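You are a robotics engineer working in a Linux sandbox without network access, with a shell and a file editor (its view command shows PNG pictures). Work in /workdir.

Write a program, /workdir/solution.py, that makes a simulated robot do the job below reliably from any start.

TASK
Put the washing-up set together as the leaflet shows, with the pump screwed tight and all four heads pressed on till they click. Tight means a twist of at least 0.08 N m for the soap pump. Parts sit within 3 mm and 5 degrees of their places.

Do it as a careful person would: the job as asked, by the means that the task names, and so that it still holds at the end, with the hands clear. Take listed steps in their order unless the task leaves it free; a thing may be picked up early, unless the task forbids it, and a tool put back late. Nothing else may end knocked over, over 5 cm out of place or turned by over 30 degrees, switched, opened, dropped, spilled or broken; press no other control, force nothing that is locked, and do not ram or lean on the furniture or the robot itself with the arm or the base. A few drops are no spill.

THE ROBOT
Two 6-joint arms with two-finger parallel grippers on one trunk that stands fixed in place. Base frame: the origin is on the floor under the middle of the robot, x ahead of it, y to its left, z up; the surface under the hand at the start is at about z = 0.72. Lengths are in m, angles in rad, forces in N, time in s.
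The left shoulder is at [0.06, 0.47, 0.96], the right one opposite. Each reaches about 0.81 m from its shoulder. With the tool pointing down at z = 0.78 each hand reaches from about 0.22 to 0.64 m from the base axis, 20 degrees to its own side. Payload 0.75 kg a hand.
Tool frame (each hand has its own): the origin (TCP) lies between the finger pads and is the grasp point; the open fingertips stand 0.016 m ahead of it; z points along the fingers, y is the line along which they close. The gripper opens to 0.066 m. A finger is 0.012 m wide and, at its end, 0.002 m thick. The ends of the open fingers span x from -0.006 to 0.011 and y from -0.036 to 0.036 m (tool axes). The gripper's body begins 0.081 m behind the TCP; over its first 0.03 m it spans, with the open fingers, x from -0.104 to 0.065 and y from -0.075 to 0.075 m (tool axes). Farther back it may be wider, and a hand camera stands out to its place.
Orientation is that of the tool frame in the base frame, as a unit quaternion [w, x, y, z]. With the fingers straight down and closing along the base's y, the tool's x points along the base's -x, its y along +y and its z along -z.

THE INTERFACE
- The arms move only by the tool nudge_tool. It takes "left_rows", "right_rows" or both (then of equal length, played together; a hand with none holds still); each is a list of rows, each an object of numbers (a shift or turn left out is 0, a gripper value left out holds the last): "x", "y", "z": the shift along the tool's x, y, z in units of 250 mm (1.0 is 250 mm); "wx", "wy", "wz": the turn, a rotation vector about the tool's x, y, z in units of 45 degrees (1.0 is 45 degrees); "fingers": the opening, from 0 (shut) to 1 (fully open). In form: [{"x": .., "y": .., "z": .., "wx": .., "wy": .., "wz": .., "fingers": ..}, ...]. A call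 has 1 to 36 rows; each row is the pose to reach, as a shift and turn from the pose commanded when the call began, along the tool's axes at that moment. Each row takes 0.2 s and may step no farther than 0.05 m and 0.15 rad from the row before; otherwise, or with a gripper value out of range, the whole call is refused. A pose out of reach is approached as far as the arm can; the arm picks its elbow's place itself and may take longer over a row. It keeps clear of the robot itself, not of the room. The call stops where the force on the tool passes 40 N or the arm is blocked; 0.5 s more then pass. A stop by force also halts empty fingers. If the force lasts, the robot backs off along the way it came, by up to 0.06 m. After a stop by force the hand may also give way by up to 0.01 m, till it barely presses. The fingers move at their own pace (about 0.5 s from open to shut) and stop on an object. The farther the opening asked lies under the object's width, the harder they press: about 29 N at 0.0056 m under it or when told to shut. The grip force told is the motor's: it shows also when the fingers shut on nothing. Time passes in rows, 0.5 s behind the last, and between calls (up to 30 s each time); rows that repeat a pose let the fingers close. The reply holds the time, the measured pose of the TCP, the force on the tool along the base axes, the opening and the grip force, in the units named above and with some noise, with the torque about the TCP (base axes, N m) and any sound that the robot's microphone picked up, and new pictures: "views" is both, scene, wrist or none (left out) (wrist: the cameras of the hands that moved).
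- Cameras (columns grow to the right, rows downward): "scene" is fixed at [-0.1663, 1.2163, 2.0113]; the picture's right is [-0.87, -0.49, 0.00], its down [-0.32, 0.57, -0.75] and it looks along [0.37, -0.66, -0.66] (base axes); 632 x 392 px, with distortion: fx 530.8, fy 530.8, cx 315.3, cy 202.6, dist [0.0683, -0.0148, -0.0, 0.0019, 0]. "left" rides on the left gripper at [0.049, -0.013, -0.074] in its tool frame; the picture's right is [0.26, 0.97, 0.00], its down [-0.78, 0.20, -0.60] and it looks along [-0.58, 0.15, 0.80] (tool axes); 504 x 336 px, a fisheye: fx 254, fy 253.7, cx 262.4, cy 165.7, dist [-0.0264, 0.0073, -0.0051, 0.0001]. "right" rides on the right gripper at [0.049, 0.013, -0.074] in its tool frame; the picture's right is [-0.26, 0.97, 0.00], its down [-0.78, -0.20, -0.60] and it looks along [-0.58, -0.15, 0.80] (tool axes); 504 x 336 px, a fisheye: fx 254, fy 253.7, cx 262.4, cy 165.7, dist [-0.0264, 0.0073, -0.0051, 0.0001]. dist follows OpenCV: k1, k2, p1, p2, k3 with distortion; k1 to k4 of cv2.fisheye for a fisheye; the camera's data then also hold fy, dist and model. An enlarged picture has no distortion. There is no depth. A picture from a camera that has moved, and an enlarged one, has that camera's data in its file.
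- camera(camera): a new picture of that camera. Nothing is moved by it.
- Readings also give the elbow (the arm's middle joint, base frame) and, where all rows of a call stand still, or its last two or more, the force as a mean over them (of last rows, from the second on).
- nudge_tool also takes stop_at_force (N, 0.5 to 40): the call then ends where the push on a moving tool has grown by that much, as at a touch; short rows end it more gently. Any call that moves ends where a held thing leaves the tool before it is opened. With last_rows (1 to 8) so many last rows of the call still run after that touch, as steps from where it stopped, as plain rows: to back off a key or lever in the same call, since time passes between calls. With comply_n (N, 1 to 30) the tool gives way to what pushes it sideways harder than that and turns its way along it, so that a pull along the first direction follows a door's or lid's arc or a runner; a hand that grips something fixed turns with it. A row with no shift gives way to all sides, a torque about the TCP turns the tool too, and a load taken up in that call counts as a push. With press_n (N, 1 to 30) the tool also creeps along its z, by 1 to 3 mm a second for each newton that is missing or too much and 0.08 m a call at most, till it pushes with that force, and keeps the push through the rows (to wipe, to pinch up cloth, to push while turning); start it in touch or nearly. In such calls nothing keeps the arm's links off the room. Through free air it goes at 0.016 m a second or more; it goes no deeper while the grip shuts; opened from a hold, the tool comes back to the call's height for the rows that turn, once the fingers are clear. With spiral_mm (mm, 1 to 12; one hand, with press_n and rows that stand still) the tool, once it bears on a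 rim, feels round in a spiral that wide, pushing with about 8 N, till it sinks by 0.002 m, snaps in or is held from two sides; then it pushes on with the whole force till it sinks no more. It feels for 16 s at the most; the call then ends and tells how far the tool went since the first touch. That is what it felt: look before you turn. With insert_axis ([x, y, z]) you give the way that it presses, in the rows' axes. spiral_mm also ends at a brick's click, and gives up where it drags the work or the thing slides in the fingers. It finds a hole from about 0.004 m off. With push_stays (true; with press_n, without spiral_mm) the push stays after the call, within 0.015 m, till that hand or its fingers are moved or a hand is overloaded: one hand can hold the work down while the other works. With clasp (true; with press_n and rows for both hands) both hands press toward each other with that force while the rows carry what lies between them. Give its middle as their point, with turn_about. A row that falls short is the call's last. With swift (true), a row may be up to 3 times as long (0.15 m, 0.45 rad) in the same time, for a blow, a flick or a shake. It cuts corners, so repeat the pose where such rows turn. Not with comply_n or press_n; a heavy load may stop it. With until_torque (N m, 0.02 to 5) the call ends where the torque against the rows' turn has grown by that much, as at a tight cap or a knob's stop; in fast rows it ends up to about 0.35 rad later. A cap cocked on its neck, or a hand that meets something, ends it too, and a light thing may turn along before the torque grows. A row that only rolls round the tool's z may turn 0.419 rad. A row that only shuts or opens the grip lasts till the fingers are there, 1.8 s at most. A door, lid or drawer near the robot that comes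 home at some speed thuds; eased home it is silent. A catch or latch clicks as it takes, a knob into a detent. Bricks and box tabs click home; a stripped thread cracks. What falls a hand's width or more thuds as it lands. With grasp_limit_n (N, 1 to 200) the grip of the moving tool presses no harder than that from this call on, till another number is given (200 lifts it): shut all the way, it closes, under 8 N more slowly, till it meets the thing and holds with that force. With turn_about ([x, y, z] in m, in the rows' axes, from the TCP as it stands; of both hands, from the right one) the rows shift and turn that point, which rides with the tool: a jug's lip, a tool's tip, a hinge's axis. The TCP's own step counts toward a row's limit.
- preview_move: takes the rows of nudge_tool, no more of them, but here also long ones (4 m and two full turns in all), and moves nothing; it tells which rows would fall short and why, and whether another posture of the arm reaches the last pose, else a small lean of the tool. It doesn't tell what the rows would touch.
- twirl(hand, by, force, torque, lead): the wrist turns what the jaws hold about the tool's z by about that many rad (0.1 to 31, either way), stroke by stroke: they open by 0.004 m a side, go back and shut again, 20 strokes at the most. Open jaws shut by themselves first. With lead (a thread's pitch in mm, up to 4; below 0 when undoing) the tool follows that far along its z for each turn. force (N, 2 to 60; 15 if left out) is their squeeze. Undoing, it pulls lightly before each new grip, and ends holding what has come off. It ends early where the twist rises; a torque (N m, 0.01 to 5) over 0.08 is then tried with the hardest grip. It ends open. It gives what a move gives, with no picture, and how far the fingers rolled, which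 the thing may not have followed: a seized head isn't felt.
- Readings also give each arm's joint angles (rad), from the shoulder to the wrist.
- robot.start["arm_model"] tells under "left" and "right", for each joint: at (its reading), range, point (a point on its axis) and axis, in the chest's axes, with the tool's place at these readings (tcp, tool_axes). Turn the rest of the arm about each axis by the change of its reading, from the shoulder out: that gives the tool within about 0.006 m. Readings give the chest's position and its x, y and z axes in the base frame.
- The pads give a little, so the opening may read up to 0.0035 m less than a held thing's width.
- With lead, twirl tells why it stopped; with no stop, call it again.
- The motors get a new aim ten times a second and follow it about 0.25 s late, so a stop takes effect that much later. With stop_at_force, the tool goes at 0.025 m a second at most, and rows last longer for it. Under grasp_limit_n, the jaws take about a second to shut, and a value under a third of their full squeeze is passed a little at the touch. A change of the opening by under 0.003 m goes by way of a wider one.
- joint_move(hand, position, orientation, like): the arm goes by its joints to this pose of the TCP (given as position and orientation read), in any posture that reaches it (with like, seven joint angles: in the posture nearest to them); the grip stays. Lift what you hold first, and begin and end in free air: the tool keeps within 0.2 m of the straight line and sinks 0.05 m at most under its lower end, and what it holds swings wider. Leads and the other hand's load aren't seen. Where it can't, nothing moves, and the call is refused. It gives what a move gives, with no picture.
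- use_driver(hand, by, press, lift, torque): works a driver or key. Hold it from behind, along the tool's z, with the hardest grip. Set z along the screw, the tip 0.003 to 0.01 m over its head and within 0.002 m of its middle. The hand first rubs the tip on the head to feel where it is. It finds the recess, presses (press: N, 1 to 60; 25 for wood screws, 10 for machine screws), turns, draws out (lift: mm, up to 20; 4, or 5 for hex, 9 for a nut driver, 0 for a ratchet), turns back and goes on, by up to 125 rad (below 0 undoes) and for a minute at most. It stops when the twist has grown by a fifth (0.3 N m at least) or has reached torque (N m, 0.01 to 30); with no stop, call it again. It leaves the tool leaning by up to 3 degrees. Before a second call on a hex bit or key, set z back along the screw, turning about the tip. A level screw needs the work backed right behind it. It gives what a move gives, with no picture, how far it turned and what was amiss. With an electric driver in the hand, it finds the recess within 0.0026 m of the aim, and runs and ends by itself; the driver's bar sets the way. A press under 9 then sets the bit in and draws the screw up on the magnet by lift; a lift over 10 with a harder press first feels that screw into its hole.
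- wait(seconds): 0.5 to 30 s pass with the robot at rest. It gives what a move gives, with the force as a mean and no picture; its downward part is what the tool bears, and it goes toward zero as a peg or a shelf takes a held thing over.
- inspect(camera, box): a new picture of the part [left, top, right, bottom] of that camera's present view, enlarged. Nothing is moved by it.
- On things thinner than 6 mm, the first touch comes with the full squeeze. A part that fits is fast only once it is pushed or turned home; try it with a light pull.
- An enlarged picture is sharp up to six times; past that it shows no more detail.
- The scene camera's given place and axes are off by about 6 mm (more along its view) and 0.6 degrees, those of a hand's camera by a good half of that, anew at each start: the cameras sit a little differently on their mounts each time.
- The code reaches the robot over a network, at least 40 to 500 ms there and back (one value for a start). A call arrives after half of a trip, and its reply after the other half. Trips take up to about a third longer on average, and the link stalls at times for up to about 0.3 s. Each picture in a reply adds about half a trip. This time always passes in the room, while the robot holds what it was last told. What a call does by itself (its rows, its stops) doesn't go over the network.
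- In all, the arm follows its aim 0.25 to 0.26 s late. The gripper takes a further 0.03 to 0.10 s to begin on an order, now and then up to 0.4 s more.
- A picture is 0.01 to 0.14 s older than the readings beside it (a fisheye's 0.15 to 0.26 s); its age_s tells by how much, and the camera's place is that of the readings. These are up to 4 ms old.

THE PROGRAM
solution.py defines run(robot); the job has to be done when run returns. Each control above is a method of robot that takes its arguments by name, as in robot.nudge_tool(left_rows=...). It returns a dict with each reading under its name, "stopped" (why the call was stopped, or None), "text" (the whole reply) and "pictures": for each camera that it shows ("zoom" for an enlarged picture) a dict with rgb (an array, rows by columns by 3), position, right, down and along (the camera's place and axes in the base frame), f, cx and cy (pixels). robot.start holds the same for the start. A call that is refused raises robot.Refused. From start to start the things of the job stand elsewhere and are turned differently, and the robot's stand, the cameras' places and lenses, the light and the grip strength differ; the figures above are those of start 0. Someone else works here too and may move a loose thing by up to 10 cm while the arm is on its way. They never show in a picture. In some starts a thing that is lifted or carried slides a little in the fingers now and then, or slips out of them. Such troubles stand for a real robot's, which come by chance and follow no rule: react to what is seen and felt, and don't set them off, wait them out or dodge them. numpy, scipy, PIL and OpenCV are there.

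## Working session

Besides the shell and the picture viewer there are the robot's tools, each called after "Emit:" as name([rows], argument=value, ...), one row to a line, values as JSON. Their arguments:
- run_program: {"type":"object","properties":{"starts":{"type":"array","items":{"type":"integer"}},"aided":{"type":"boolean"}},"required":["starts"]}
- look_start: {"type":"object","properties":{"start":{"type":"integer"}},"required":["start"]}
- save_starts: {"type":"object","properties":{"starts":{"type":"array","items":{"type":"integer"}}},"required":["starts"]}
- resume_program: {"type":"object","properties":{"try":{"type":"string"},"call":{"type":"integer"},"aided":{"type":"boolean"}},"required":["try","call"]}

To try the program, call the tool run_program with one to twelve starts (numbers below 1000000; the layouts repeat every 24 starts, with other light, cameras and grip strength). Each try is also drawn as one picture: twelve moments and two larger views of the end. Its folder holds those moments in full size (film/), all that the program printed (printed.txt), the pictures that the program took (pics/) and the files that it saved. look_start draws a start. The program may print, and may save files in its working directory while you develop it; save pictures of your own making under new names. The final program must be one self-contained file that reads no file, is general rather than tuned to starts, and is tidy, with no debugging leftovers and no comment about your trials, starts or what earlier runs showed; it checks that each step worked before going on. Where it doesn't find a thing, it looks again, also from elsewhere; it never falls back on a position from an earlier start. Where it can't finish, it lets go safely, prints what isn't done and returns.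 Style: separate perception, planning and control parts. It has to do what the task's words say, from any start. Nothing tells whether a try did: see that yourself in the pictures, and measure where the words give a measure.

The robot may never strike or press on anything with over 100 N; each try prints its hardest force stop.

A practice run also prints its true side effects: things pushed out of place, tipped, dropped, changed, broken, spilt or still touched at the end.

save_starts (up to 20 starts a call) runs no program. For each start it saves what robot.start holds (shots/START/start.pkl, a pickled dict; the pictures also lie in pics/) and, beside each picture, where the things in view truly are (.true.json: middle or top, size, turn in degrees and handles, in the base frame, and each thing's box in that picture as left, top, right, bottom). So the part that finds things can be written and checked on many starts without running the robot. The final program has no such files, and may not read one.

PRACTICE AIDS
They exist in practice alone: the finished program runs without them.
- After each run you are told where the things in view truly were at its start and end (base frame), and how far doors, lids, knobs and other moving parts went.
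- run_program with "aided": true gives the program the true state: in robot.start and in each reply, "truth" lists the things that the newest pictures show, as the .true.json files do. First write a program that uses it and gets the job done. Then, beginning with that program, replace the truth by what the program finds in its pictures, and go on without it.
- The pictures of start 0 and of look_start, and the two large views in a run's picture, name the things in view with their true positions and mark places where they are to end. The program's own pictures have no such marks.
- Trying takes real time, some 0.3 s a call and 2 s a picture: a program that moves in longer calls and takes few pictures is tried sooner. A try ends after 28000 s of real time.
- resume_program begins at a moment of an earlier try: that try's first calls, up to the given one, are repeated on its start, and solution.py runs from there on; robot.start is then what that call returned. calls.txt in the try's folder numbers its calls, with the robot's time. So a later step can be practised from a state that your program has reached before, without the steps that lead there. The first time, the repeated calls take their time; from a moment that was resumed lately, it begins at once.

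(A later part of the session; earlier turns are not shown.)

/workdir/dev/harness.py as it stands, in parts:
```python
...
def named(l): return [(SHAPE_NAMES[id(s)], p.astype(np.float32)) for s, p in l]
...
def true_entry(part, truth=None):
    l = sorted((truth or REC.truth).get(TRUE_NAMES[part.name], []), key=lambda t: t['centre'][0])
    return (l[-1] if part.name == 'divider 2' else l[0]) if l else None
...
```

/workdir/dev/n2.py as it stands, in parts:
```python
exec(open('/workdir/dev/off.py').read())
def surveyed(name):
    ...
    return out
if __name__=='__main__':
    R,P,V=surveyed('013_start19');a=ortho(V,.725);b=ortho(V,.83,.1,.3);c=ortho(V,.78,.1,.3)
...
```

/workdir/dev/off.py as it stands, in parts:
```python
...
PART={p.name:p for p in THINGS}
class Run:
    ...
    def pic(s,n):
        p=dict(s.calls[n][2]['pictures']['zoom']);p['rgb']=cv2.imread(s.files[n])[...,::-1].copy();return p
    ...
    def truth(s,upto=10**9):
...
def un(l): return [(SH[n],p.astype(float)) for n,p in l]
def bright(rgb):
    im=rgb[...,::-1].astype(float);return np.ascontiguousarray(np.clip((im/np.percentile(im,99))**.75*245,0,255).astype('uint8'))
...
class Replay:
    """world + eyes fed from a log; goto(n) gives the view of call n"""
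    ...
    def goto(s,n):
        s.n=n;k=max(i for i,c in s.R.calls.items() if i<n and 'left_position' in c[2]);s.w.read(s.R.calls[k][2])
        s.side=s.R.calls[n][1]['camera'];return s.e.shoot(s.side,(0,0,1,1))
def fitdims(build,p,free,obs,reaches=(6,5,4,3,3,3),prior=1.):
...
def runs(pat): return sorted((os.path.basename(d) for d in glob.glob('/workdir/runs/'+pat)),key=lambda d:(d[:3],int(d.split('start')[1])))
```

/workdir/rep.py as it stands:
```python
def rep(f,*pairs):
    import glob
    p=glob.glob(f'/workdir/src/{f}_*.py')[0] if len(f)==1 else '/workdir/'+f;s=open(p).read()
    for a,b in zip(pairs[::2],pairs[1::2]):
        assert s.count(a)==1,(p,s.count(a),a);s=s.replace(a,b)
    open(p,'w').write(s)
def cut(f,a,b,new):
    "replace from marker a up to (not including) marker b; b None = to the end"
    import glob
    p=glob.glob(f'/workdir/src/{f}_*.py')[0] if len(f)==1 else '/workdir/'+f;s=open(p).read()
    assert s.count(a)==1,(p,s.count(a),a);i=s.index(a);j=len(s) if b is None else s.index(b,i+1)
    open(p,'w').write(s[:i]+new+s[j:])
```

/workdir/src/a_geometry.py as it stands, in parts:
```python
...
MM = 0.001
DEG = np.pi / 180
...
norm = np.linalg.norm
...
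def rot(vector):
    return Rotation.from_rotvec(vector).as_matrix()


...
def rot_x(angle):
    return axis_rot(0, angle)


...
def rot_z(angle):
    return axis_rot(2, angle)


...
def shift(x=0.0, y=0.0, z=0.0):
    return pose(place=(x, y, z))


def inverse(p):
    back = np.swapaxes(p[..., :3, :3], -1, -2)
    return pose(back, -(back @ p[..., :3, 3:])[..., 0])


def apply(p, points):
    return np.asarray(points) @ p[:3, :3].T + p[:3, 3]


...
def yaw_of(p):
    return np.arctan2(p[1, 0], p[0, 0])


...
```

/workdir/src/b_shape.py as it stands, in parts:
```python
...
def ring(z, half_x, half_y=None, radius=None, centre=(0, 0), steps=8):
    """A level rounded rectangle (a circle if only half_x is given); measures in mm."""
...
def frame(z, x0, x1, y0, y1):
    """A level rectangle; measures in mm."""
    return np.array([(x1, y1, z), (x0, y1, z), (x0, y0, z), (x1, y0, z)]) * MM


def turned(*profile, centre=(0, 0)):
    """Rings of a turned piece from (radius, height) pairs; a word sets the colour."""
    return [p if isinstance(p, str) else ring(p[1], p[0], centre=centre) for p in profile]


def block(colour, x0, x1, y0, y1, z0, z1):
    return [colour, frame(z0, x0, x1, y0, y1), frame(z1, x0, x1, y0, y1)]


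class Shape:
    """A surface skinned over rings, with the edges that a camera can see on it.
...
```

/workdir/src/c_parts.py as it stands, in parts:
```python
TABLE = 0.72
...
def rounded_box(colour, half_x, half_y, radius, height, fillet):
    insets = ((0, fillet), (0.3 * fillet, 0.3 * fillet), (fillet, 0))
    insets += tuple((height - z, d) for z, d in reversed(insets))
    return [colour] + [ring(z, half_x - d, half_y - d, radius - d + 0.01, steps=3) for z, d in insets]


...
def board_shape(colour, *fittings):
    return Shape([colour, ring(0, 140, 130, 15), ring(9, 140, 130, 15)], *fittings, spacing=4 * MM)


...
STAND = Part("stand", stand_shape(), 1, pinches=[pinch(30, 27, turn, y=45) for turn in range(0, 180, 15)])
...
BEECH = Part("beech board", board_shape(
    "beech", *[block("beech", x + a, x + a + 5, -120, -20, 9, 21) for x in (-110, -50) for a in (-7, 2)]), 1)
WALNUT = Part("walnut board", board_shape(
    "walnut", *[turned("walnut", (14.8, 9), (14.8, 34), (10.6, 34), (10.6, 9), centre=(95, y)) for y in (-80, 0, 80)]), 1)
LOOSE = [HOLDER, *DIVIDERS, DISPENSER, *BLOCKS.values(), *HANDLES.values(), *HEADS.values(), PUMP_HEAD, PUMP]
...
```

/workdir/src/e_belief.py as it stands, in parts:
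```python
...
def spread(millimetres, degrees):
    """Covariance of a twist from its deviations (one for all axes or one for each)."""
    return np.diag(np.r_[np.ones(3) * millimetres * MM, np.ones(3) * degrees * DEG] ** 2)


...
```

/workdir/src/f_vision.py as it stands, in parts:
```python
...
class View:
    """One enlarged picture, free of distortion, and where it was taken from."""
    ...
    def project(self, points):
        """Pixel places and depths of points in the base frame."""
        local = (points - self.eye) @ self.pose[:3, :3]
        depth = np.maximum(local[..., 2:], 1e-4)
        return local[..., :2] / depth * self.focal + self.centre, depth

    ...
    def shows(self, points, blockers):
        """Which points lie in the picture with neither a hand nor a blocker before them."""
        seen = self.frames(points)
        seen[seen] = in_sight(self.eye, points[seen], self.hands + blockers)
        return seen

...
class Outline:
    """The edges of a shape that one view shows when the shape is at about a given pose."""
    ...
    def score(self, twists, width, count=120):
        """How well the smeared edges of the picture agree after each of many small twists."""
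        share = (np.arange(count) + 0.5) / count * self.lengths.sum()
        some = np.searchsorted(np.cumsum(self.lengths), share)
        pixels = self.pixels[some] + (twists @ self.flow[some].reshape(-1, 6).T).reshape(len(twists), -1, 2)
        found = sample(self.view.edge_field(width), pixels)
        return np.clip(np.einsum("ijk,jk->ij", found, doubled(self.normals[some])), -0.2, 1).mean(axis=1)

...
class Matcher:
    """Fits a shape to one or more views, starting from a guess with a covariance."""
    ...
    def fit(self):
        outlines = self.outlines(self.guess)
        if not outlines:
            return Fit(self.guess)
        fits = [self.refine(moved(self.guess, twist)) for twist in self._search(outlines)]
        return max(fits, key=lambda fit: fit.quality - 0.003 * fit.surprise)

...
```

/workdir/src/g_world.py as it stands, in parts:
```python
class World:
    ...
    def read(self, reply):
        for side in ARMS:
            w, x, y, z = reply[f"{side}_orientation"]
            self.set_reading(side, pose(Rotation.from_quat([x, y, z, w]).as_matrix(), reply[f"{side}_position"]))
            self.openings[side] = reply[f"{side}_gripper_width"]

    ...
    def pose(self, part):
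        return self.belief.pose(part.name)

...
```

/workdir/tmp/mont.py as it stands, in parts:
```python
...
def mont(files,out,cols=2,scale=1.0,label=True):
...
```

View /workdir/tmp/a.png

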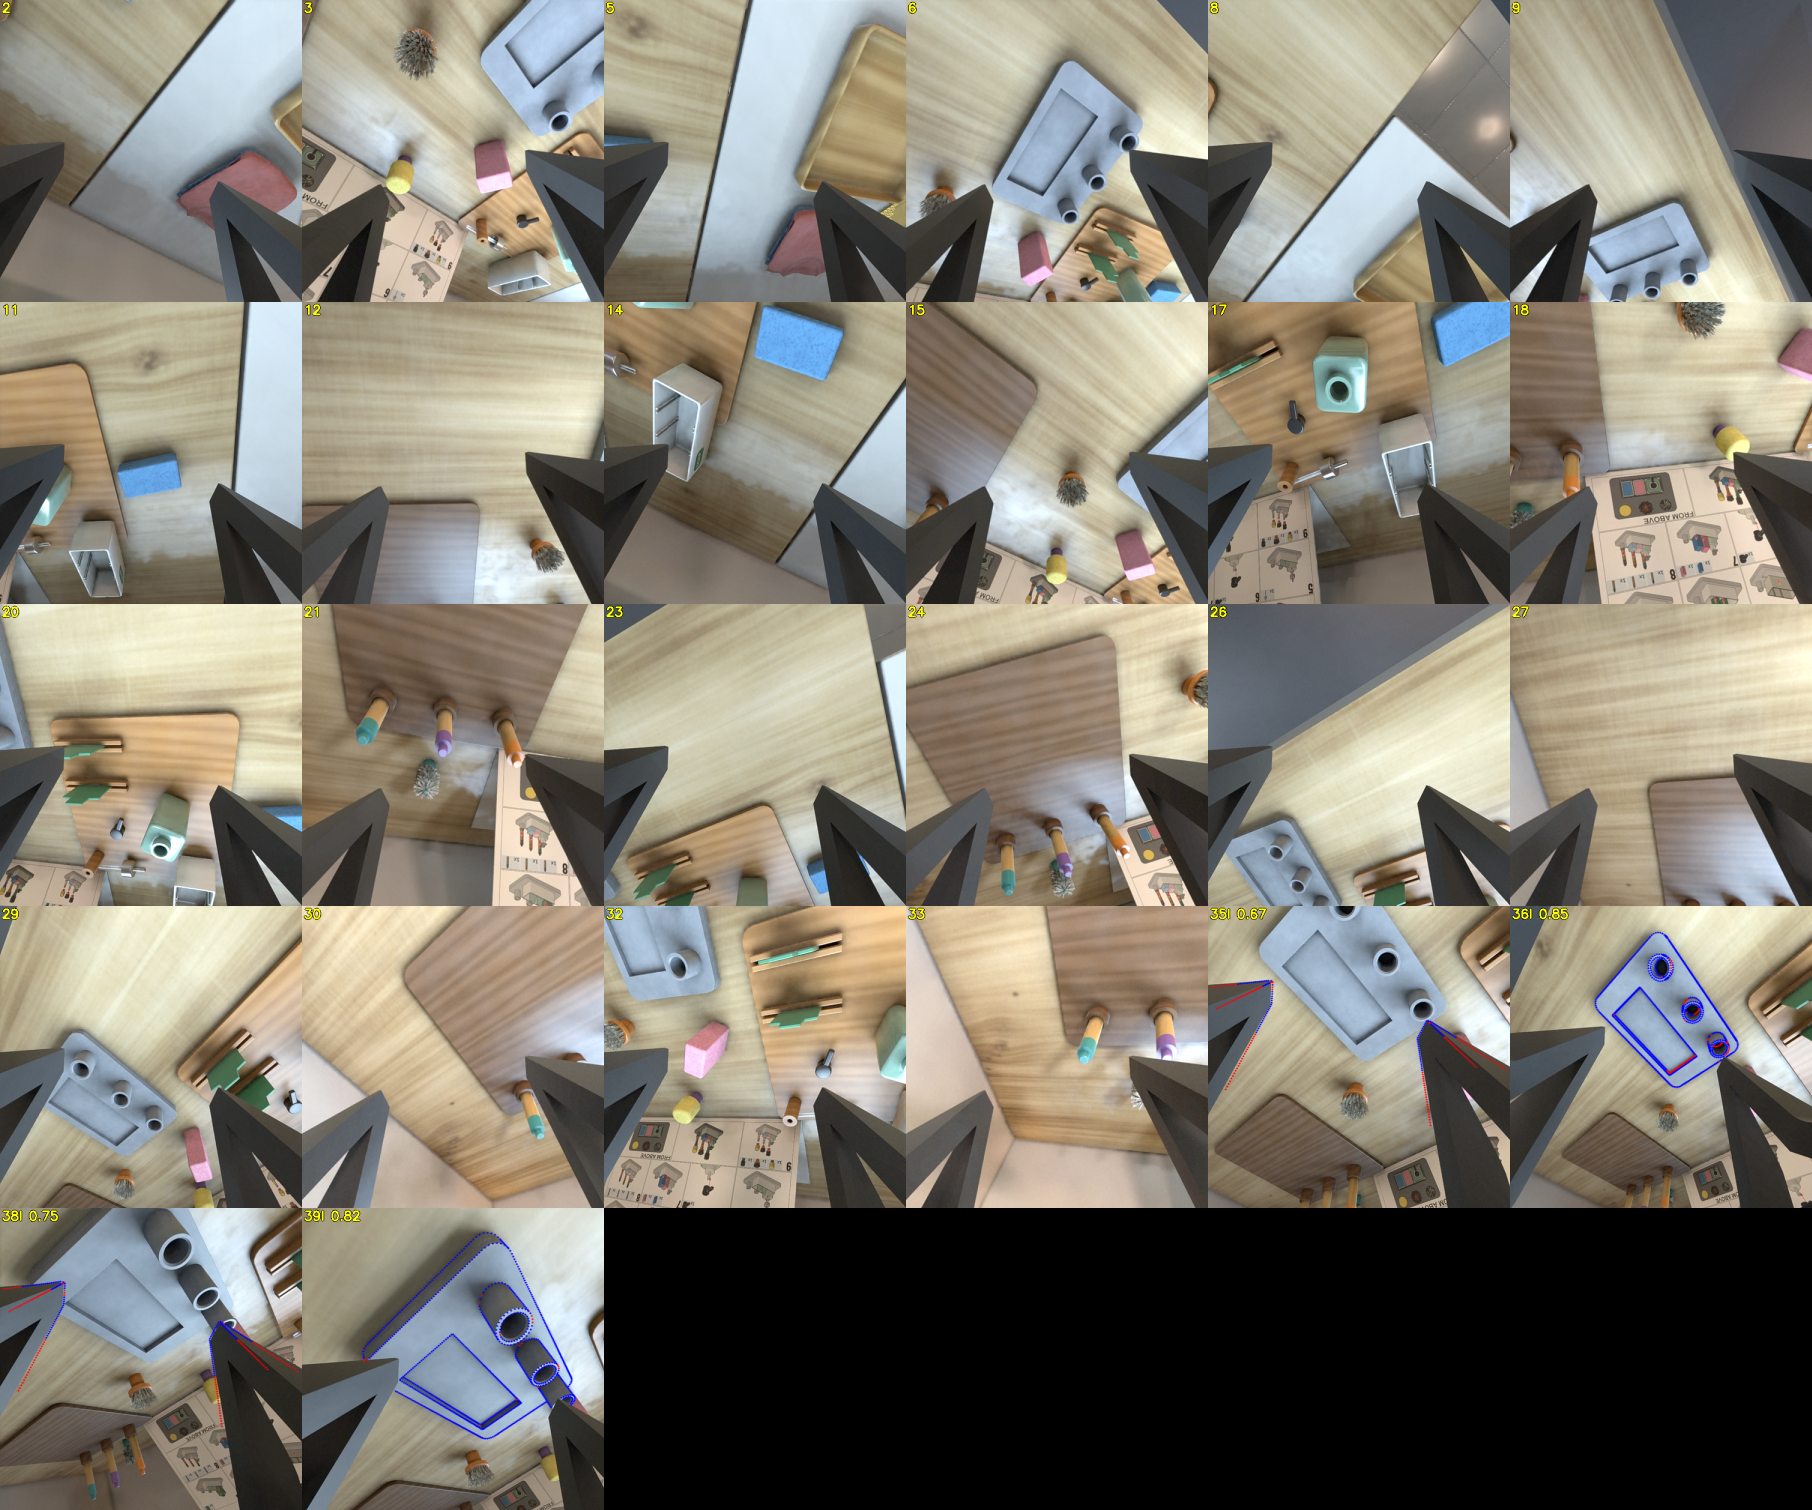

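```bash
cd /workdir && cat > dev/d0.py <<'EOF'
"cache calibrated survey views"
exec(open('/workdir/dev/n2.py').read().split("if __name__")[0])
D={}
for name in ['012_start0']+runs('013*'):
    R,P,V=surveyed(name)
    P0=Replay(R);raw=[P0.goto(n).pose for n in R.shots[:22]]
    D[name]=dict(views=[(n,v.pose,v.side,named(v.hands),r) for n,v,r in zip(R.shots,V,raw)],stand=P.w.pose(STAND),truth=R.truth())
    print(name,V[0].focal,[ (v.side[0],)+tuple(np.round(np.median(np.log((v.rgb[:250].reshape(-1,3)[::7]+1.)),0)@[[1,0,0],[-1,-1,1],[0,1,0]],2)) for v in V[4:22:3]])
pickle.dump(D,open('/workdir/tmp/surveys.pkl','wb'))
EOF
python dev/d0.py | sed 's/np.float64//g; s/[()]//g'
```

```text
012_start0 391.5 ['l', -0.04, -0.2, 5.16, 'r', 0.12, -0.26, 4.17, 'l', 0.1, -0.28, 4.62, 'r', 0.21, -0.26, 3.95, 'l', -0.12, 0.12, 4.16, 'r', 0.17, -0.33, 3.97]
013_start1 391.5 ['l', 0.04, -0.22, 4.93, 'r', 0.06, -0.21, 4.62, 'l', 0.13, -0.36, 4.47, 'r', 0.19, -0.22, 4.03, 'l', -0.05, 0.1, 4.04, 'r', 0.14, -0.2, 4.13]
013_start2 391.5 ['l', 0.09, -0.2, 4.61, 'r', 0.08, -0.25, 4.34, 'l', 0.23, -0.33, 4.41, 'r', 0.2, -0.29, 3.78, 'l', 0.0, -0.02, 4.03, 'r', 0.2, -0.25, 3.83]
013_start3 391.5 ['l', 0.01, -0.15, 5.35, 'r', 0.18, -0.32, 4.82, 'l', 0.15, -0.31, 4.8, 'r', 0.2, -0.32, 4.3, 'l', -0.13, 0.04, 4.78, 'r', 0.2, -0.33, 4.16]
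013_start4 391.5 ['l', 0.05, -0.18, 4.96, 'r', 0.07, -0.25, 4.28, 'l', 0.2, -0.32, 4.72, 'r', 0.18, -0.22, 3.83, 'l', -0.07, 0.07, 4.04, 'r', 0.09, -0.19, 3.95]
013_start7 391.5 ['l', 0.02, -0.2, 5.06, 'r', 0.08, -0.27, 4.22, 'l', 0.14, -0.3, 4.36, 'r', 0.2, -0.25, 3.89, 'l', -0.03, 0.04, 4.29, 'r', 0.26, -0.32, 3.87]
013_start8 391.5 ['l', 0.08, -0.22, 5.19, 'r', 0.07, -0.23, 4.06, 'l', 0.18, -0.39, 4.98, 'r', 0.18, -0.24, 3.95, 'l', -0.1, 0.03, 4.29, 'r', 0.12, -0.26, 4.03]
013_start9 391.5 ['l', 0.07, -0.24, 4.99, 'r', 0.19, -0.42, 3.85, 'l', 0.27, -0.4, 4.48, 'r', 0.26, -0.42, 3.85, 'l', -0.08, 0.0, 4.22, 'r', 0.24, -0.47, 3.87]
013_start10 391.5 ['l', 0.07, -0.19, 5.0, 'r', 0.06, -0.21, 4.48, 'l', 0.09, -0.21, 4.88, 'r', 0.09, -0.11, 4.2, 'l', -0.09, 0.11, 4.08, 'r', 0.07, -0.15, 4.25]
013_start13 391.5 ['l', 0.03, -0.17, 5.05, 'r', 0.06, -0.24, 4.19, 'l', 0.16, -0.2, 4.62, 'r', 0.15, -0.23, 3.99, 'l', 0.11, -0.25, 4.69, 'r', 0.05, -0.19, 4.04]
013_start17 391.5 ['l', 0.04, -0.26, 5.03, 'r', 0.14, -0.3, 4.43, 'l', 0.17, -0.38, 4.48, 'r', 0.28, -0.29, 3.95, 'l', -0.05, 0.05, 4.06, 'r', 0.25, -0.36, 3.97]
013_start18 391.5 ['l', 0.0, -0.17, 4.66, 'r', 0.15, -0.28, 4.11, 'l', 0.06, -0.28, 4.13, 'r', 0.21, -0.24, 4.03, 'l', -0.11, 0.0, 4.04, 'r', 0.21, -0.37, 4.13]
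013_start19 391.5 ['l', 0.02, -0.2, 5.09, 'r', 0.16, -0.27, 4.16, 'l', 0.16, -0.34, 4.29, 'r', 0.25, -0.3, 3.83, 'l', -0.02, 0.07, 4.08, 'r', 0.26, -0.38, 3.99]
```

```bash
cd /workdir && cat > dev/d1.py <<'EOF'
exec(open('/workdir/dev/off.py').read())
D=pickle.load(open('/workdir/tmp/surveys.pkl','rb'))
def load(name,raw=False):
    R=Run(name);d=D[name];V=[]
    for n,p,s,h,r in d['views']:
        v=View(R.pic(n),p,un(h));v.side=s;v.n=n
        if raw: v.pose=r;v.hands=[(a,r@inverse(p)@b) for a,b in v.hands]
        V.append(v)
    return V,d
def crop(v,p,r=.06,size=160,im=None):
    u,d=v.project(p);h=r*v.focal/d[0];s=size/2/h
    M=np.array([[s,0,size/2-s*u[0]],[0,s,size/2-s*u[1]]])
    return cv2.warpAffine(v.rgb if im is None else im,M,(size,size),flags=cv2.INTER_CUBIC),M
def seeing(V,p,n=4):
    W=[v for v in V if v.shows(p+np.array([[0,0,0],[.02,0,0],[-.02,0,0],[0,.02,0],[0,-.02,0]]),[]).sum()>=4]
    return sorted(W,key=lambda v:norm(v.eye-p))[:n]
if __name__=='__main__':
    ims=[]
    for name in D:
        V,d=load(name)
        for part in [PART[a] for a in sys.argv[1:]]:
            t=true_entry(part,d['truth']);p=np.array(t['centre']);W=seeing(V,p,9)
            for k in range(3):
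                im=bright(crop(W[k],p,.07,130)[0]) if k<len(W) else np.zeros((130,130,3),np.uint8)
                if k==0: cv2.putText(im,f"{name[9:]} t{t['tilt']} n{len(W)}",(2,12),0,.45,(0,0,255),1)
                ims.append(im)
    mont(ims,'/workdir/tmp/a.png',3*len(sys.argv[1:]))
EOF
python dev/d1.py pump 'pump head' 'teal head' 'orange head'
```

```text
(no output)
```

View /workdir/tmp/a.png

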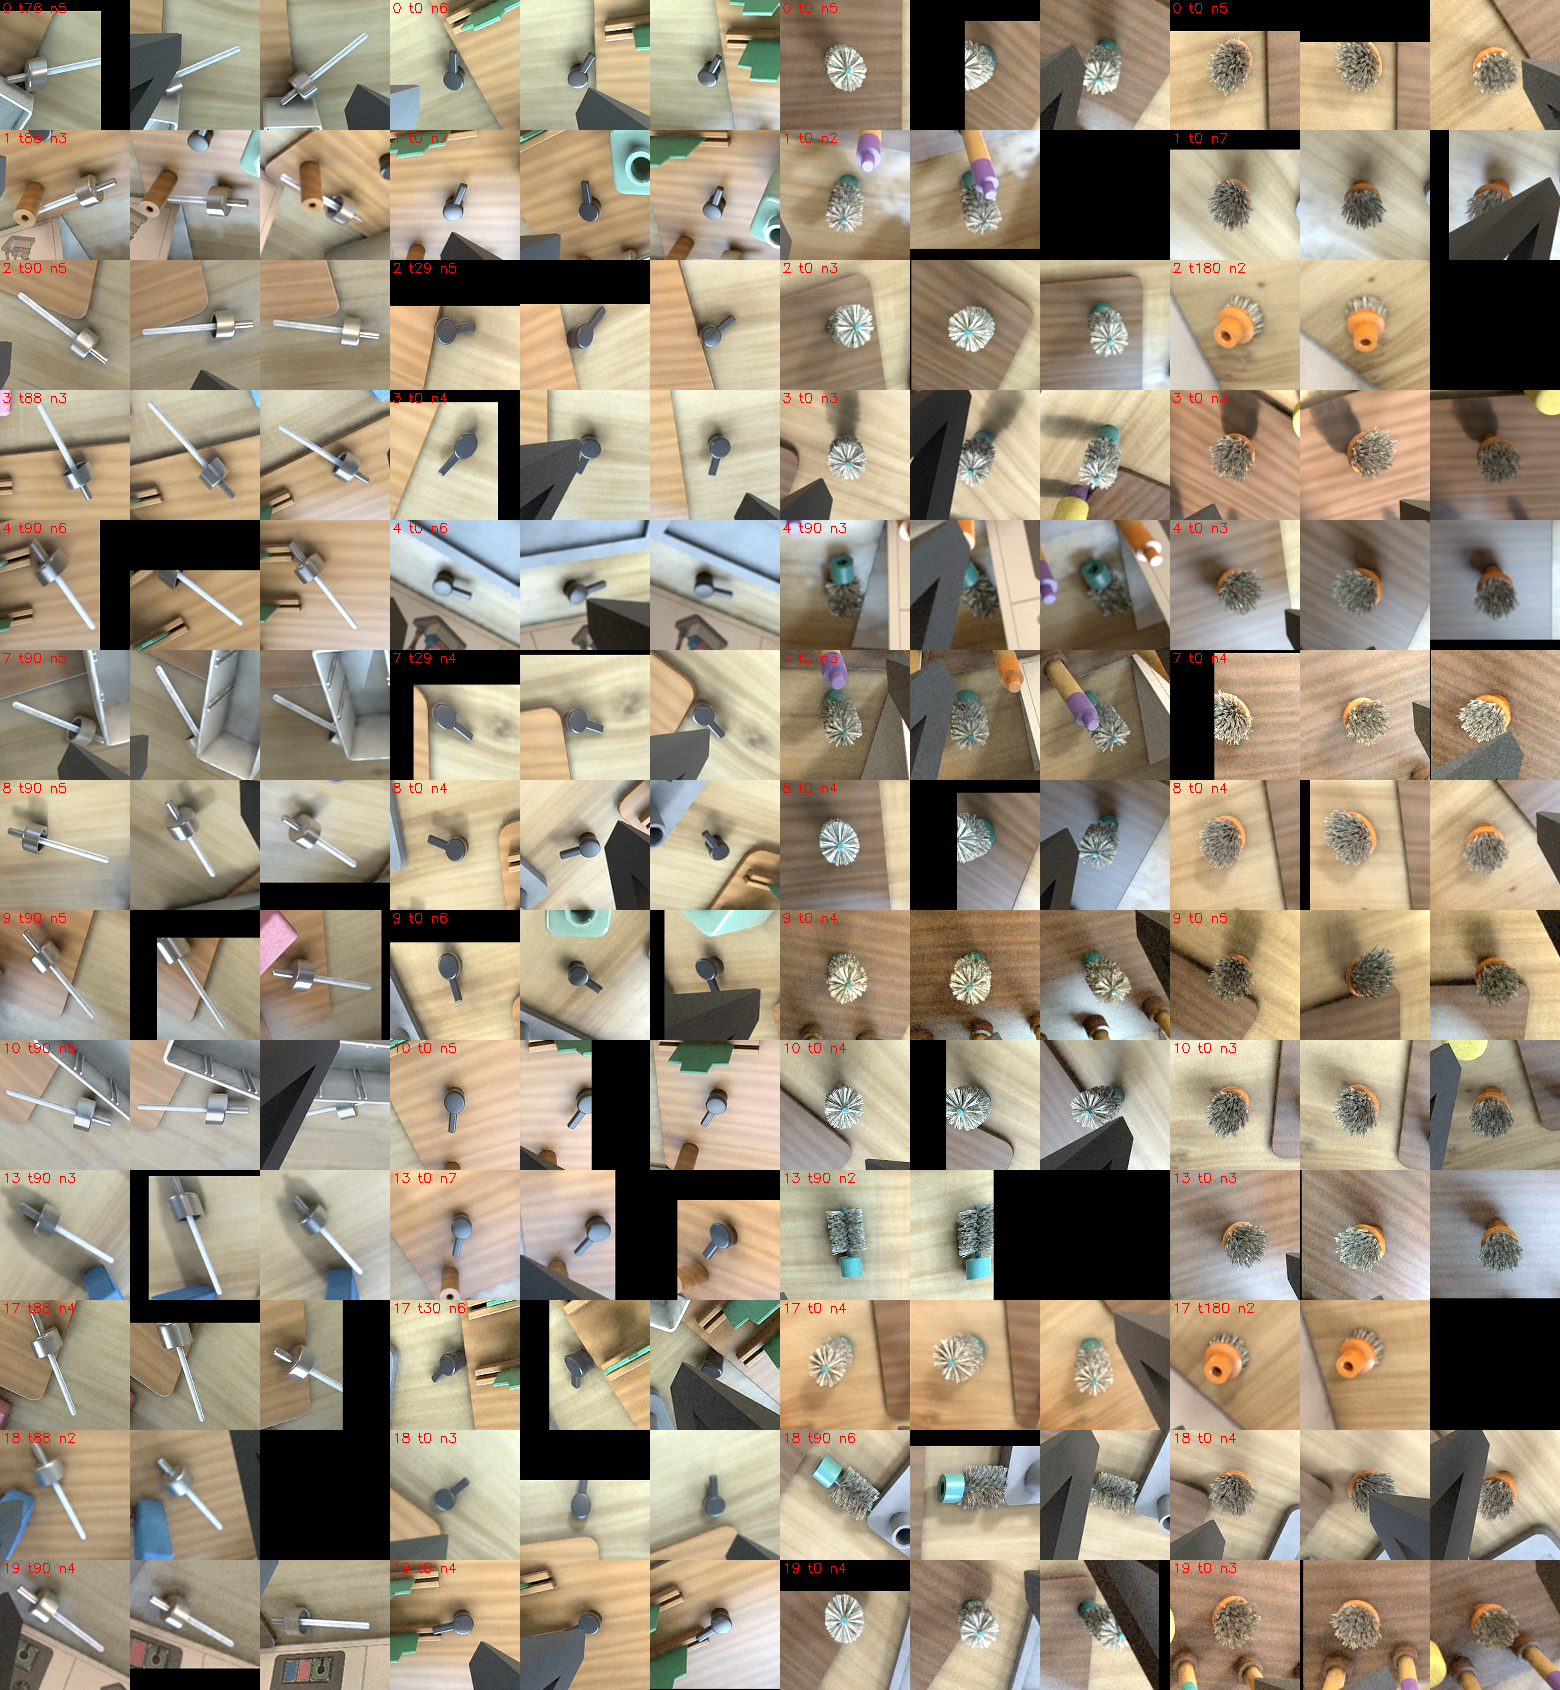

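```bash
cd /workdir && cat > dev/d2.py <<'EOF'
"label poses near truth"
exec(open('/workdir/dev/d1.py').read().split("if __name__")[0])
L={}
for name in D:
    V,d=load(name);P={'stand':d['stand']};Q={}
    for part in [BEECH,WALNUT]: P[part.name]=shift(*true_entry(part,d['truth'])['centre'][:2],TABLE)
    for part in LOOSE:
        t=true_entry(part,d['truth']);p=np.array(t['centre']);W=seeing(V,p,4)
        B=[(SH[k],v) for k,v in P.items() if norm(v[:3,3]-p)<.2 and 'board' not in k]
        H=[]
        if t['tilt'] in(0,180): H=[rot_z(t['yaw']*DEG)@rot_x(t['tilt']*DEG)]
        elif t['tilt']<20: H=[rot(t['tilt']*DEG*rot_z(a)[:,0])@rot_z(t['yaw']*DEG) for a in np.arange(0,360,30)*DEG]
        else: H=[rot_z(a)@rot_x(t['tilt']*DEG)@rot_z(s*DEG) for a in np.arange(0,360,6)*DEG for s in ((0,90) if part.fold==2 else (0,))]
        H=[pose(r,p)@shift(*-part.shape.middle) for r in H]
        def sc(h):
            O=[Outline(v,part.shape,h,[]) for v in W[:3]];return np.mean([o.score(np.zeros((1,6)),3)[0] for o in O if o.lengths.sum()>5] or [0])
        if len(H)>1: H=[max(H,key=sc)]
        f=Matcher(W,part.shape,H[0],spread(1.5,.3 if t['tilt'] in(0,180) and part.fold==0 else 2.5),B).fit();P[part.name]=f.pose
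        Q[part.name]=(f.quality,(apply(f.pose,part.shape.middle)-p)/MM)
        for v in V: v._fields.clear()
    L[name]=P;print(name,' '.join(f"{q:.2f}/{norm(e):.1f}" for k,(q,e) in Q.items()),flush=True)
print(list(Q))
pickle.dump(L,open('/workdir/tmp/labels.pkl','wb'))
EOF
time python dev/d2.py
```

```text
012_start0 0.74/6.8 0.61/3.6 0.57/3.9 0.74/5.7 0.87/5.6 0.81/5.0 0.76/4.0 0.76/4.1 0.79/3.8 0.92/2.6 0.86/3.2 0.82/1.7 0.76/4.2 0.76/5.5
013_start1 0.75/6.2 0.59/2.5 0.59/3.2 0.78/5.0 0.90/4.9 0.87/6.3 0.75/7.8 0.78/7.2 0.78/7.0 0.84/6.2 0.90/6.5 0.91/6.3 0.77/5.1 0.42/5.5
013_start2 0.73/2.7 0.71/2.1 0.72/3.6 0.66/2.9 0.82/3.3 0.72/3.1 0.76/1.2 0.73/1.3 0.78/1.9 0.84/0.9 0.67/0.9 0.97/1.3 0.69/3.4 0.74/3.2
013_start3 0.75/1.5 0.60/1.1 0.67/0.3 0.72/3.0 0.87/1.0 0.81/1.2 0.73/3.4 0.78/3.0 0.74/2.6 0.90/2.6 0.87/2.9 0.87/2.3 0.77/1.2 0.78/1.7
013_start4 0.72/3.3 0.59/1.8 0.69/3.2 0.78/2.9 0.88/2.7 0.83/2.7 0.75/3.2 0.73/3.3 0.78/3.3 0.83/3.2 0.86/2.9 0.88/2.9 0.77/3.0 0.72/3.0
013_start7 0.78/10.2 0.60/5.1 0.57/5.0 0.75/6.0 0.87/7.8 0.80/8.3 0.79/6.3 0.76/6.6 0.80/6.2 0.83/6.9 0.92/4.8 0.83/7.0 0.52/3.3 0.66/8.3
013_start8 0.73/7.6 0.60/6.1 0.65/6.7 0.82/7.9 0.87/5.9 0.89/7.1 0.79/10.1 0.82/8.8 0.81/9.5 0.93/8.5 0.92/11.2 0.91/10.0 0.72/7.2 0.71/7.1
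013_start9 0.72/4.6 0.59/1.5 0.55/1.9 0.73/3.6 0.93/4.8 0.80/4.5 0.76/3.7 0.77/3.4 0.80/3.4 0.89/3.0 0.85/3.0 0.89/4.0 0.75/2.8 0.71/5.5
013_start10 0.75/5.4 0.61/1.4 0.63/3.9 0.83/5.1 0.84/3.7 0.87/5.1 0.78/5.1 0.80/5.0 0.78/5.2 0.89/3.9 0.90/5.2 0.91/5.0 0.80/4.6 0.38/7.2
013_start13 0.60/3.8 0.62/4.5 0.57/5.4 0.75/3.8 0.86/5.1 0.69/5.4 0.73/8.6 0.78/8.3 0.76/8.7 0.43/1.3 0.92/8.4 0.90/6.7 0.65/4.4 0.74/4.5
013_start17 0.75/7.0 0.59/5.9 0.63/7.5 0.65/6.8 0.88/8.2 0.63/10.2 0.26/6.5 0.78/11.5 0.78/12.3 0.38/9.2 0.30/6.7 0.82/8.9 0.38/4.7 0.76/10.7
013_start18 0.67/5.8 0.54/5.3 0.69/4.7 0.73/5.5 0.84/5.6 0.79/7.9 0.77/10.8 0.80/9.3 0.81/9.6 0.54/9.2 0.91/7.5 0.75/12.1 0.77/3.4 0.69/3.9
013_start19 0.75/4.3 0.65/2.8 0.65/3.2 0.75/5.1 0.70/1.6 0.80/1.7 0.80/8.2 0.77/7.1 0.80/7.1 0.90/5.8 0.88/8.1 0.92/8.9 0.73/3.0 0.75/5.9
['holder', 'divider 1', 'divider 2', 'dispenser', 'blue block', 'pink block', 'teal handle', 'orange handle', 'purple handle', 'teal head', 'orange head', 'purple head', 'pump head', 'pump']
real	0m30.684s
user	0m29.142s
sys	0m0.433s
```

```bash
cd /workdir && python - <<'EOF'
from rep import *
rep('dev/d2.py',"L={}\n","""L={};OLD=pickle.load(open('/workdir/tmp/labels.pkl','rb'))
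def gauge(P,truth):
    A=np.array([true_entry(p,truth)['centre'] for p in LOOSE if p.name in P]);B=np.array([apply(P[p.name],p.shape.middle) for p in LOOSE if p.name in P]);w=np.ones(len(A))
    for it in range(8):
        a,b=w@A/w.sum(),w@B/w.sum();x,y=A-a,B-b;th=np.arctan2(w@(x[:,0]*y[:,1]-x[:,1]*y[:,0]),w@(x[:,:2]*y[:,:2]).sum(1))
        G=pose(rot_z(th),(b-rot_z(th)@a)*[1,1,0]);w=1/(1+(norm((apply(G,A)-B)[:,:2],axis=1)/.001)**2)
    return G
""","Q={}\n","Q={};G=gauge(OLD[name],d['truth']);print(yaw_of(G)/DEG)\n","P[part.name]=shift(","P[part.name]=G@shift(","p=np.array(t['centre'])","p=apply(G,t['centre'])","H=[pose(r,p)","H=[pose(G[:3,:3]@r,p)")
EOF
time python dev/d2.py
```

```text
-0.45426940053885057
012_start0 0.75/2.6 0.64/1.4 0.67/1.0 0.74/2.2 0.87/0.4 0.81/1.1 0.76/0.7 0.76/0.8 0.79/1.2 0.92/0.5 0.86/0.5 0.83/0.7 0.76/0.6 0.76/1.8
0.18792259490799365
013_start1 0.77/1.4 0.74/0.2 0.69/0.7 0.77/1.0 0.90/0.3 0.87/0.8 0.75/0.9 0.78/0.5 0.78/0.7 0.88/0.5 0.90/0.5 0.91/0.9 0.77/0.9 0.63/0.9
-0.18678521057655093
013_start2 0.73/0.5 0.68/0.5 0.72/1.7 0.66/0.8 0.82/0.6 0.73/0.9 0.75/1.0 0.73/1.4 0.78/1.8 0.85/0.7 0.67/0.9 0.97/1.2 0.69/1.1 0.74/1.4
-0.1960590877555538
013_start3 0.75/0.6 0.60/1.0 0.67/0.9 0.72/2.6 0.87/0.7 0.81/1.3 0.73/1.1 0.78/1.3 0.74/0.7 0.89/0.6 0.87/0.8 0.87/0.5 0.77/1.4 0.78/1.1
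0.0400143554431815
013_start4 0.72/1.3 0.69/1.2 0.69/0.7 0.78/0.9 0.88/0.5 0.83/0.4 0.76/0.8 0.73/0.5 0.79/1.0 0.84/1.1 0.86/0.2 0.88/1.3 0.77/0.6 0.72/1.4
-0.6825581274752242
013_start7 0.79/0.6 0.63/0.3 0.68/0.5 0.75/1.2 0.88/0.6 0.80/1.0 0.79/0.8 0.78/1.9 0.80/1.5 0.83/0.4 0.92/0.4 0.83/0.3 0.69/1.3 0.82/1.7
-0.46320864294717906
013_start8 0.73/1.5 0.60/0.6 0.66/0.7 0.81/3.1 0.86/0.9 0.89/2.8 0.79/1.3 0.77/2.8 0.82/1.1 0.91/1.2 0.92/1.9 0.92/0.7 0.72/1.5 0.70/1.9
-0.27817954495281966
013_start9 0.72/2.1 0.69/1.0 0.63/1.3 0.73/1.7 0.93/1.6 0.83/1.1 0.77/0.5 0.76/0.6 0.80/0.7 0.89/0.6 0.85/1.7 0.89/1.9 0.75/0.6 0.72/1.4
-0.18704806938222687
013_start10 0.76/0.8 0.66/1.4 0.73/1.3 0.83/0.6 0.84/0.3 0.86/1.1 0.78/0.6 0.80/0.3 0.78/0.7 0.89/0.3 0.90/0.9 0.91/1.0 0.80/1.2 0.73/2.5
0.4619339840752141
013_start13 0.68/0.8 0.57/0.9 0.59/0.5 0.75/1.0 0.85/2.0 0.69/0.5 0.74/1.3 0.78/1.4 0.77/1.3 0.95/0.7 0.92/1.3 0.91/1.3 0.63/1.7 0.74/1.1
-0.8144293653970631
013_start17 0.75/2.0 0.68/1.7 0.65/0.9 0.69/2.4 0.88/1.6 0.81/2.5 0.73/2.2 0.79/1.9 0.78/2.5 0.84/2.7 0.73/2.6 0.83/2.1 0.72/2.2 0.76/2.8
-0.5616397867214136
013_start18 0.67/0.4 0.52/2.3 0.69/0.8 0.73/1.3 0.85/2.1 0.79/1.0 0.75/0.9 0.80/0.4 0.81/0.7 0.87/0.9 0.91/0.7 0.74/0.8 0.76/0.6 0.67/1.8
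-0.5314916438235401
013_start19 0.76/1.3 0.65/1.3 0.66/1.9 0.75/1.3 0.70/0.9 0.80/0.7 0.80/1.1 0.77/0.4 0.80/0.8 0.89/1.3 0.88/2.0 0.92/1.2 0.73/1.1 0.70/0.8
['holder', 'divider 1', 'divider 2', 'dispenser', 'blue block', 'pink block', 'teal handle', 'orange handle', 'purple handle', 'teal head', 'orange head', 'purple head', 'pump head', 'pump']
real	0m30.240s
user	0m28.087s
sys	0m0.150s
```

```bash
cd /workdir && cat > dev/d3.py <<'EOF'
exec(open('/workdir/dev/d1.py').read().split("if __name__")[0])
L=pickle.load(open('/workdir/tmp/labels.pkl','rb'))
def zoomed(v,p,r,items,size=380,B=()):
    im,M=crop(v,p,r,size);im=bright(im)
    for sh,P in items:
        o=Outline(v,sh,P,list(B))
        for u in o.pixels@M[:,:2].T+M[:,2]: cv2.circle(im,tuple((u*16).astype(int)),12,(255,0,0),-1,cv2.LINE_AA,4)
    return im
if __name__=='__main__':
  ims=[]
  for name in ['013_start3','013_start10']:
    V,d=load(name);P=L[name]
    for part,loc,r,n in (('beech board',(-.08,-.07,.02),.075,2),('beech board',(.097,-.1,.03),.05,1),('walnut board',(.095,0,.03),.06,1)):
        p=apply(P[part],loc)
        for v in seeing(V,p,n): ims.append(zoomed(v,p,r,[(SH[part],P[part])]))
  mont(ims,'/workdir/tmp/a.png',4)
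EOF
python dev/d3.py
```

```text
(no output)
```

View /workdir/tmp/a.png

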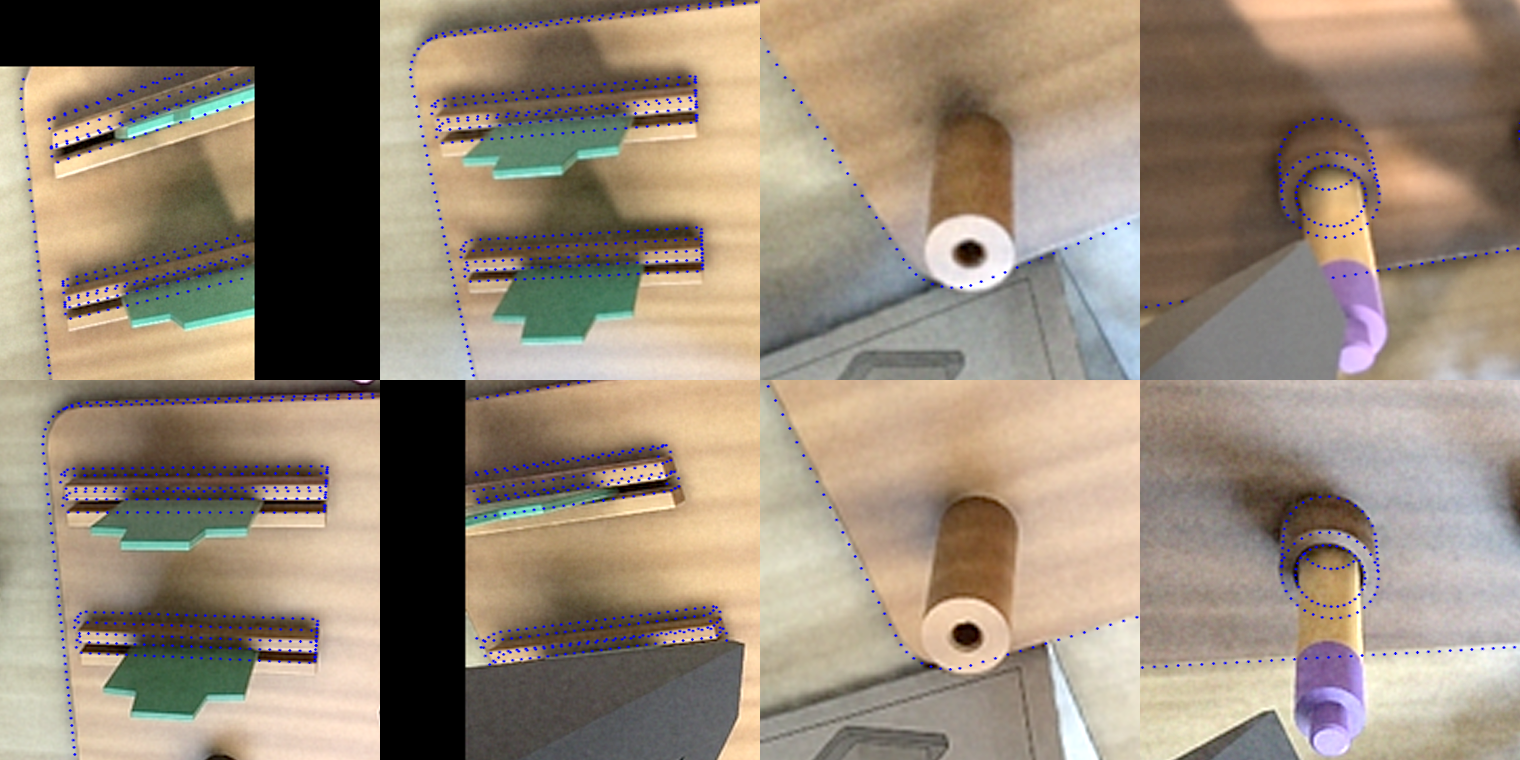

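```bash
cd /workdir && cat > dev/d4.py <<'EOF'
exec(open('/workdir/dev/d3.py').read().split("\nif __name__")[0])
def obs(parts,loc=None,n=3,cov=spread(1.2,1.)):
    O=[]
    for name in D:
        V,d=load(name);P=L[name]
        for part in parts:
            p=apply(P[part],SH[part].middle if loc is None else loc)
            B=[(SH[k],v) for k,v in P.items() if k!=part and norm(v[:3,3]-p)<.2]
            for v in seeing(V,p,n):
                u,dd=v.project(p);lo=np.clip(u-110,0,504).astype(int);hi=np.clip(u+110,0,504).astype(int)
                w=View(dict(rgb=v.rgb[lo[1]:hi[1],lo[0]:hi[0]].copy(),f=v.focal,cx=v.centre[0]-lo[0],cy=v.centre[1]-lo[1]),v.pose,v.hands)
                O.append([w,P[part],P[part],cov,B])
    return O
def beech(x1=-108,x2=-48,g=2.3,w=6,h=21,y0=-120,y1=-20): return board_shape("beech",*[block("beech",x+a,x+a+w,y0,y1,9,h) for x in (x1,x2) for a in (-g-w,g)])
def post(x=97,y=-100,r=10,ri=3.5,h=59): return board_shape("beech",turned("beech",(r,9),(r,h),(ri,h),(ri,9),centre=(x,y)))
def divider(w=26.5,h=60,t0=13,t1=12,H=78,d=1.5): return Shape(["green"] + [frame(z, -a, a, -d, d) for z, a in ((0, w), (h, w), (h, t0), (H, t1))])
def blk(a=14.5,b=23,r=3,h=85,f=2.9): return Shape(rounded_box('x',a,b,r,h,f))
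def disp(a=24,r=9,h=88,f=4,nr=11.5,H=101,ri=8): return Shape(rounded_box("mint", a, a, r, h, f) + [ring(z, q, steps=3) for q, z in ((nr, h), (nr, H), (ri, H), (ri, 70))])
def pump(rt=3,z0=76.5,z1=93.1,R=15.5,ri=12.8,rs=3.4,H=115): return Shape(turned("white", (rt, 0), (rt, 89), "chrome", (ri, 89), (ri, z0), (R, z0),(R, z1-1.1), (R-1.1, z1), (rs, z1), (rs, H)))
def ph(r0=10.4,r1=11,H=20.2,w=3.85,l=32,zs=14): return Shape(turned("black", (r0, 0), (r0, 11), (r1, 12), (r1, H-1), (r1-1, H)),block("black", -w, w, -l, -10.3, zs, H), spacing=1 * MM)
def hd(r=9,z0=78,z1=100,rp=4.6,H=111): return Shape(turned("wood", (r, 0), (r, z0), 'c', (r, z1), (rp, z1), (rp, H-1), (rp-1, H)))
def hold(a=68,b=30,r=3.5,h=61.6,t=2.3): return Shape(["white"] + [ring(z, a - d, b - d, r - d, steps=4) for z, d in ((0, 0), (h, 0), (h, t), (2.3, t))])
def pur(r=12,h=20,R=19,H=66): return Shape(turned('p', (5.2, 12), (5.2, 1.5), (7, 0), (r, 0), (r, h),"yellow", (14, h), (R, h+4), (R, H-8), (R-1.1, H-4), (R-4, H-1.1), (R-8, H)))
if __name__=='__main__':
  for f,parts,loc,cov in ((beech,['beech board'],(-.08,-.07,.02),spread(1,.2)),(post,['beech board'],(.097,-.1,.03),spread(1,.2)),(divider,['divider 1','divider 2'],None,None),(blk,['blue block'],None,None),(blk,['pink block'],None,None),(disp,['dispenser'],None,None),(pump,['pump'],None,None),(ph,['pump head'],None,None),(hd,['teal handle','purple handle'],None,None),(hold,['holder'],None,None),(pur,['purple head'],None,None)):
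    print(parts,end=' ');fitdims(f,dfl(f),list(dfl(f)),obs(parts,loc,3,*([] if cov is None else [cov])),reaches=(5,4,3,3,2,2))
EOF
time python dev/d4.py
```

```text
['beech board'] x1=-105.61(0.07) x2=-45.35(0.10) g=2.14(0.03) w=5.84(0.04) h=20.24(0.17) y0=-120.26(0.12) y1=-20.48(0.12) [0.54 0.7 ] 39
['beech board'] x=96.79(0.24) y=-97.39(0.20) r=7.83(0.11) ri=5.27(0.25) h=61.41(0.33) [0.57 0.56] 39
['divider 1', 'divider 2'] w=26.17(0.08) h=59.06(0.38) t0=12.56(0.13) t1=10.98(0.11) H=78.66(0.40) d=1.41(0.02) [0.47 0.69] 76
['blue block'] a=14.25(0.07) b=22.76(0.07) r=2.99(0.26) h=84.69(0.21) f=2.14(0.23) [0.43 0.86] 35
['pink block'] a=14.43(0.07) b=22.67(0.08) r=3.09(0.27) h=84.06(0.28) f=2.37(0.24) [0.44 0.82] 35
['dispenser'] a=23.79(0.06) r=8.38(0.21) h=87.40(0.27) f=1.81(0.22) nr=11.78(0.05) H=100.67(0.27) ri=8.18(0.06) [0.47 0.74] 34
['pump'] rt=3.07(0.05) z0=75.46(0.19) z1=93.48(0.19) R=15.19(0.10) ri=13.41(0.43) rs=3.30(0.09) H=115.05(0.28) [0.5  0.71] 39
['pump head'] r0=9.87(0.15) r1=11.10(0.05) H=19.88(0.25) w=3.63(0.08) l=31.61(0.22) zs=14.30(0.46) [0.6  0.68] 39
['teal handle', 'purple handle'] r=9.00(0.03) z0=78.16(0.32) z1=99.71(0.32) rp=4.90(0.05) H=111.15(0.32) [0.42 0.81] 68
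['holder'] a=67.99(0.10) b=29.89(0.05) r=3.89(0.25) h=61.13(0.17) t=2.60(0.04) [0.41 0.81] 39
['purple head'] r=12.05(0.12) h=20.46(0.19) R=18.94(0.05) H=65.96(0.24) [0.31 0.87] 36
real	0m46.594s
user	0m43.433s
sys	0m0.494s
```

```bash
cd /workdir && python - <<'EOF'
exec(open('/workdir/dev/d4.py').read().split("\nif __name__")[0])
O=obs(['beech board'],(.097,-.1,.03),3,spread(1,.2))
for x,y in ((100,-100),(95,-95),(100,-95),(95,-100)):
    fitdims(post,{**dfl(post),'x':x,'y':y},list(dfl(post)),O,reaches=(4,3,3,2,2))
EOF
python - <<'EOF'
exec(open('/workdir/dev/d3.py').read().split("\nif __name__")[0])
ims=[]
for name,part in (('013_start3','holder'),('013_start10','holder'),('012_start0','dispenser'),('013_start2','orange head'),('013_start18','teal head'),('013_start10','divider 2')):
    V,d=load(name);P=L[name];p=apply(P[part],SH[part].middle)
    for v in seeing(V,p,2): ims.append(zoomed(v,p,SH[part].radius*1.05,[(SH[part],P[part])]))
mont(ims,'/workdir/tmp/a.png',4)
EOF
```

```text
x=100.56(0.19) y=-95.65(0.16) r=10.82(0.07) ri=3.68(0.16) h=59.09(0.26) [0.44 0.78] 39
x=95.80(0.25) y=-93.61(0.19) r=10.22(0.09) ri=2.89(0.40) h=57.57(0.38) [0.52 0.59] 39
x=100.38(0.18) y=-95.41(0.15) r=10.86(0.06) ri=3.65(0.16) h=59.37(0.24) [0.38 0.8 ] 39
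x=94.92(0.23) y=-100.14(0.24) r=10.54(0.14) ri=4.16(0.23) h=59.46(0.35) [0.5 0.5] 39
```

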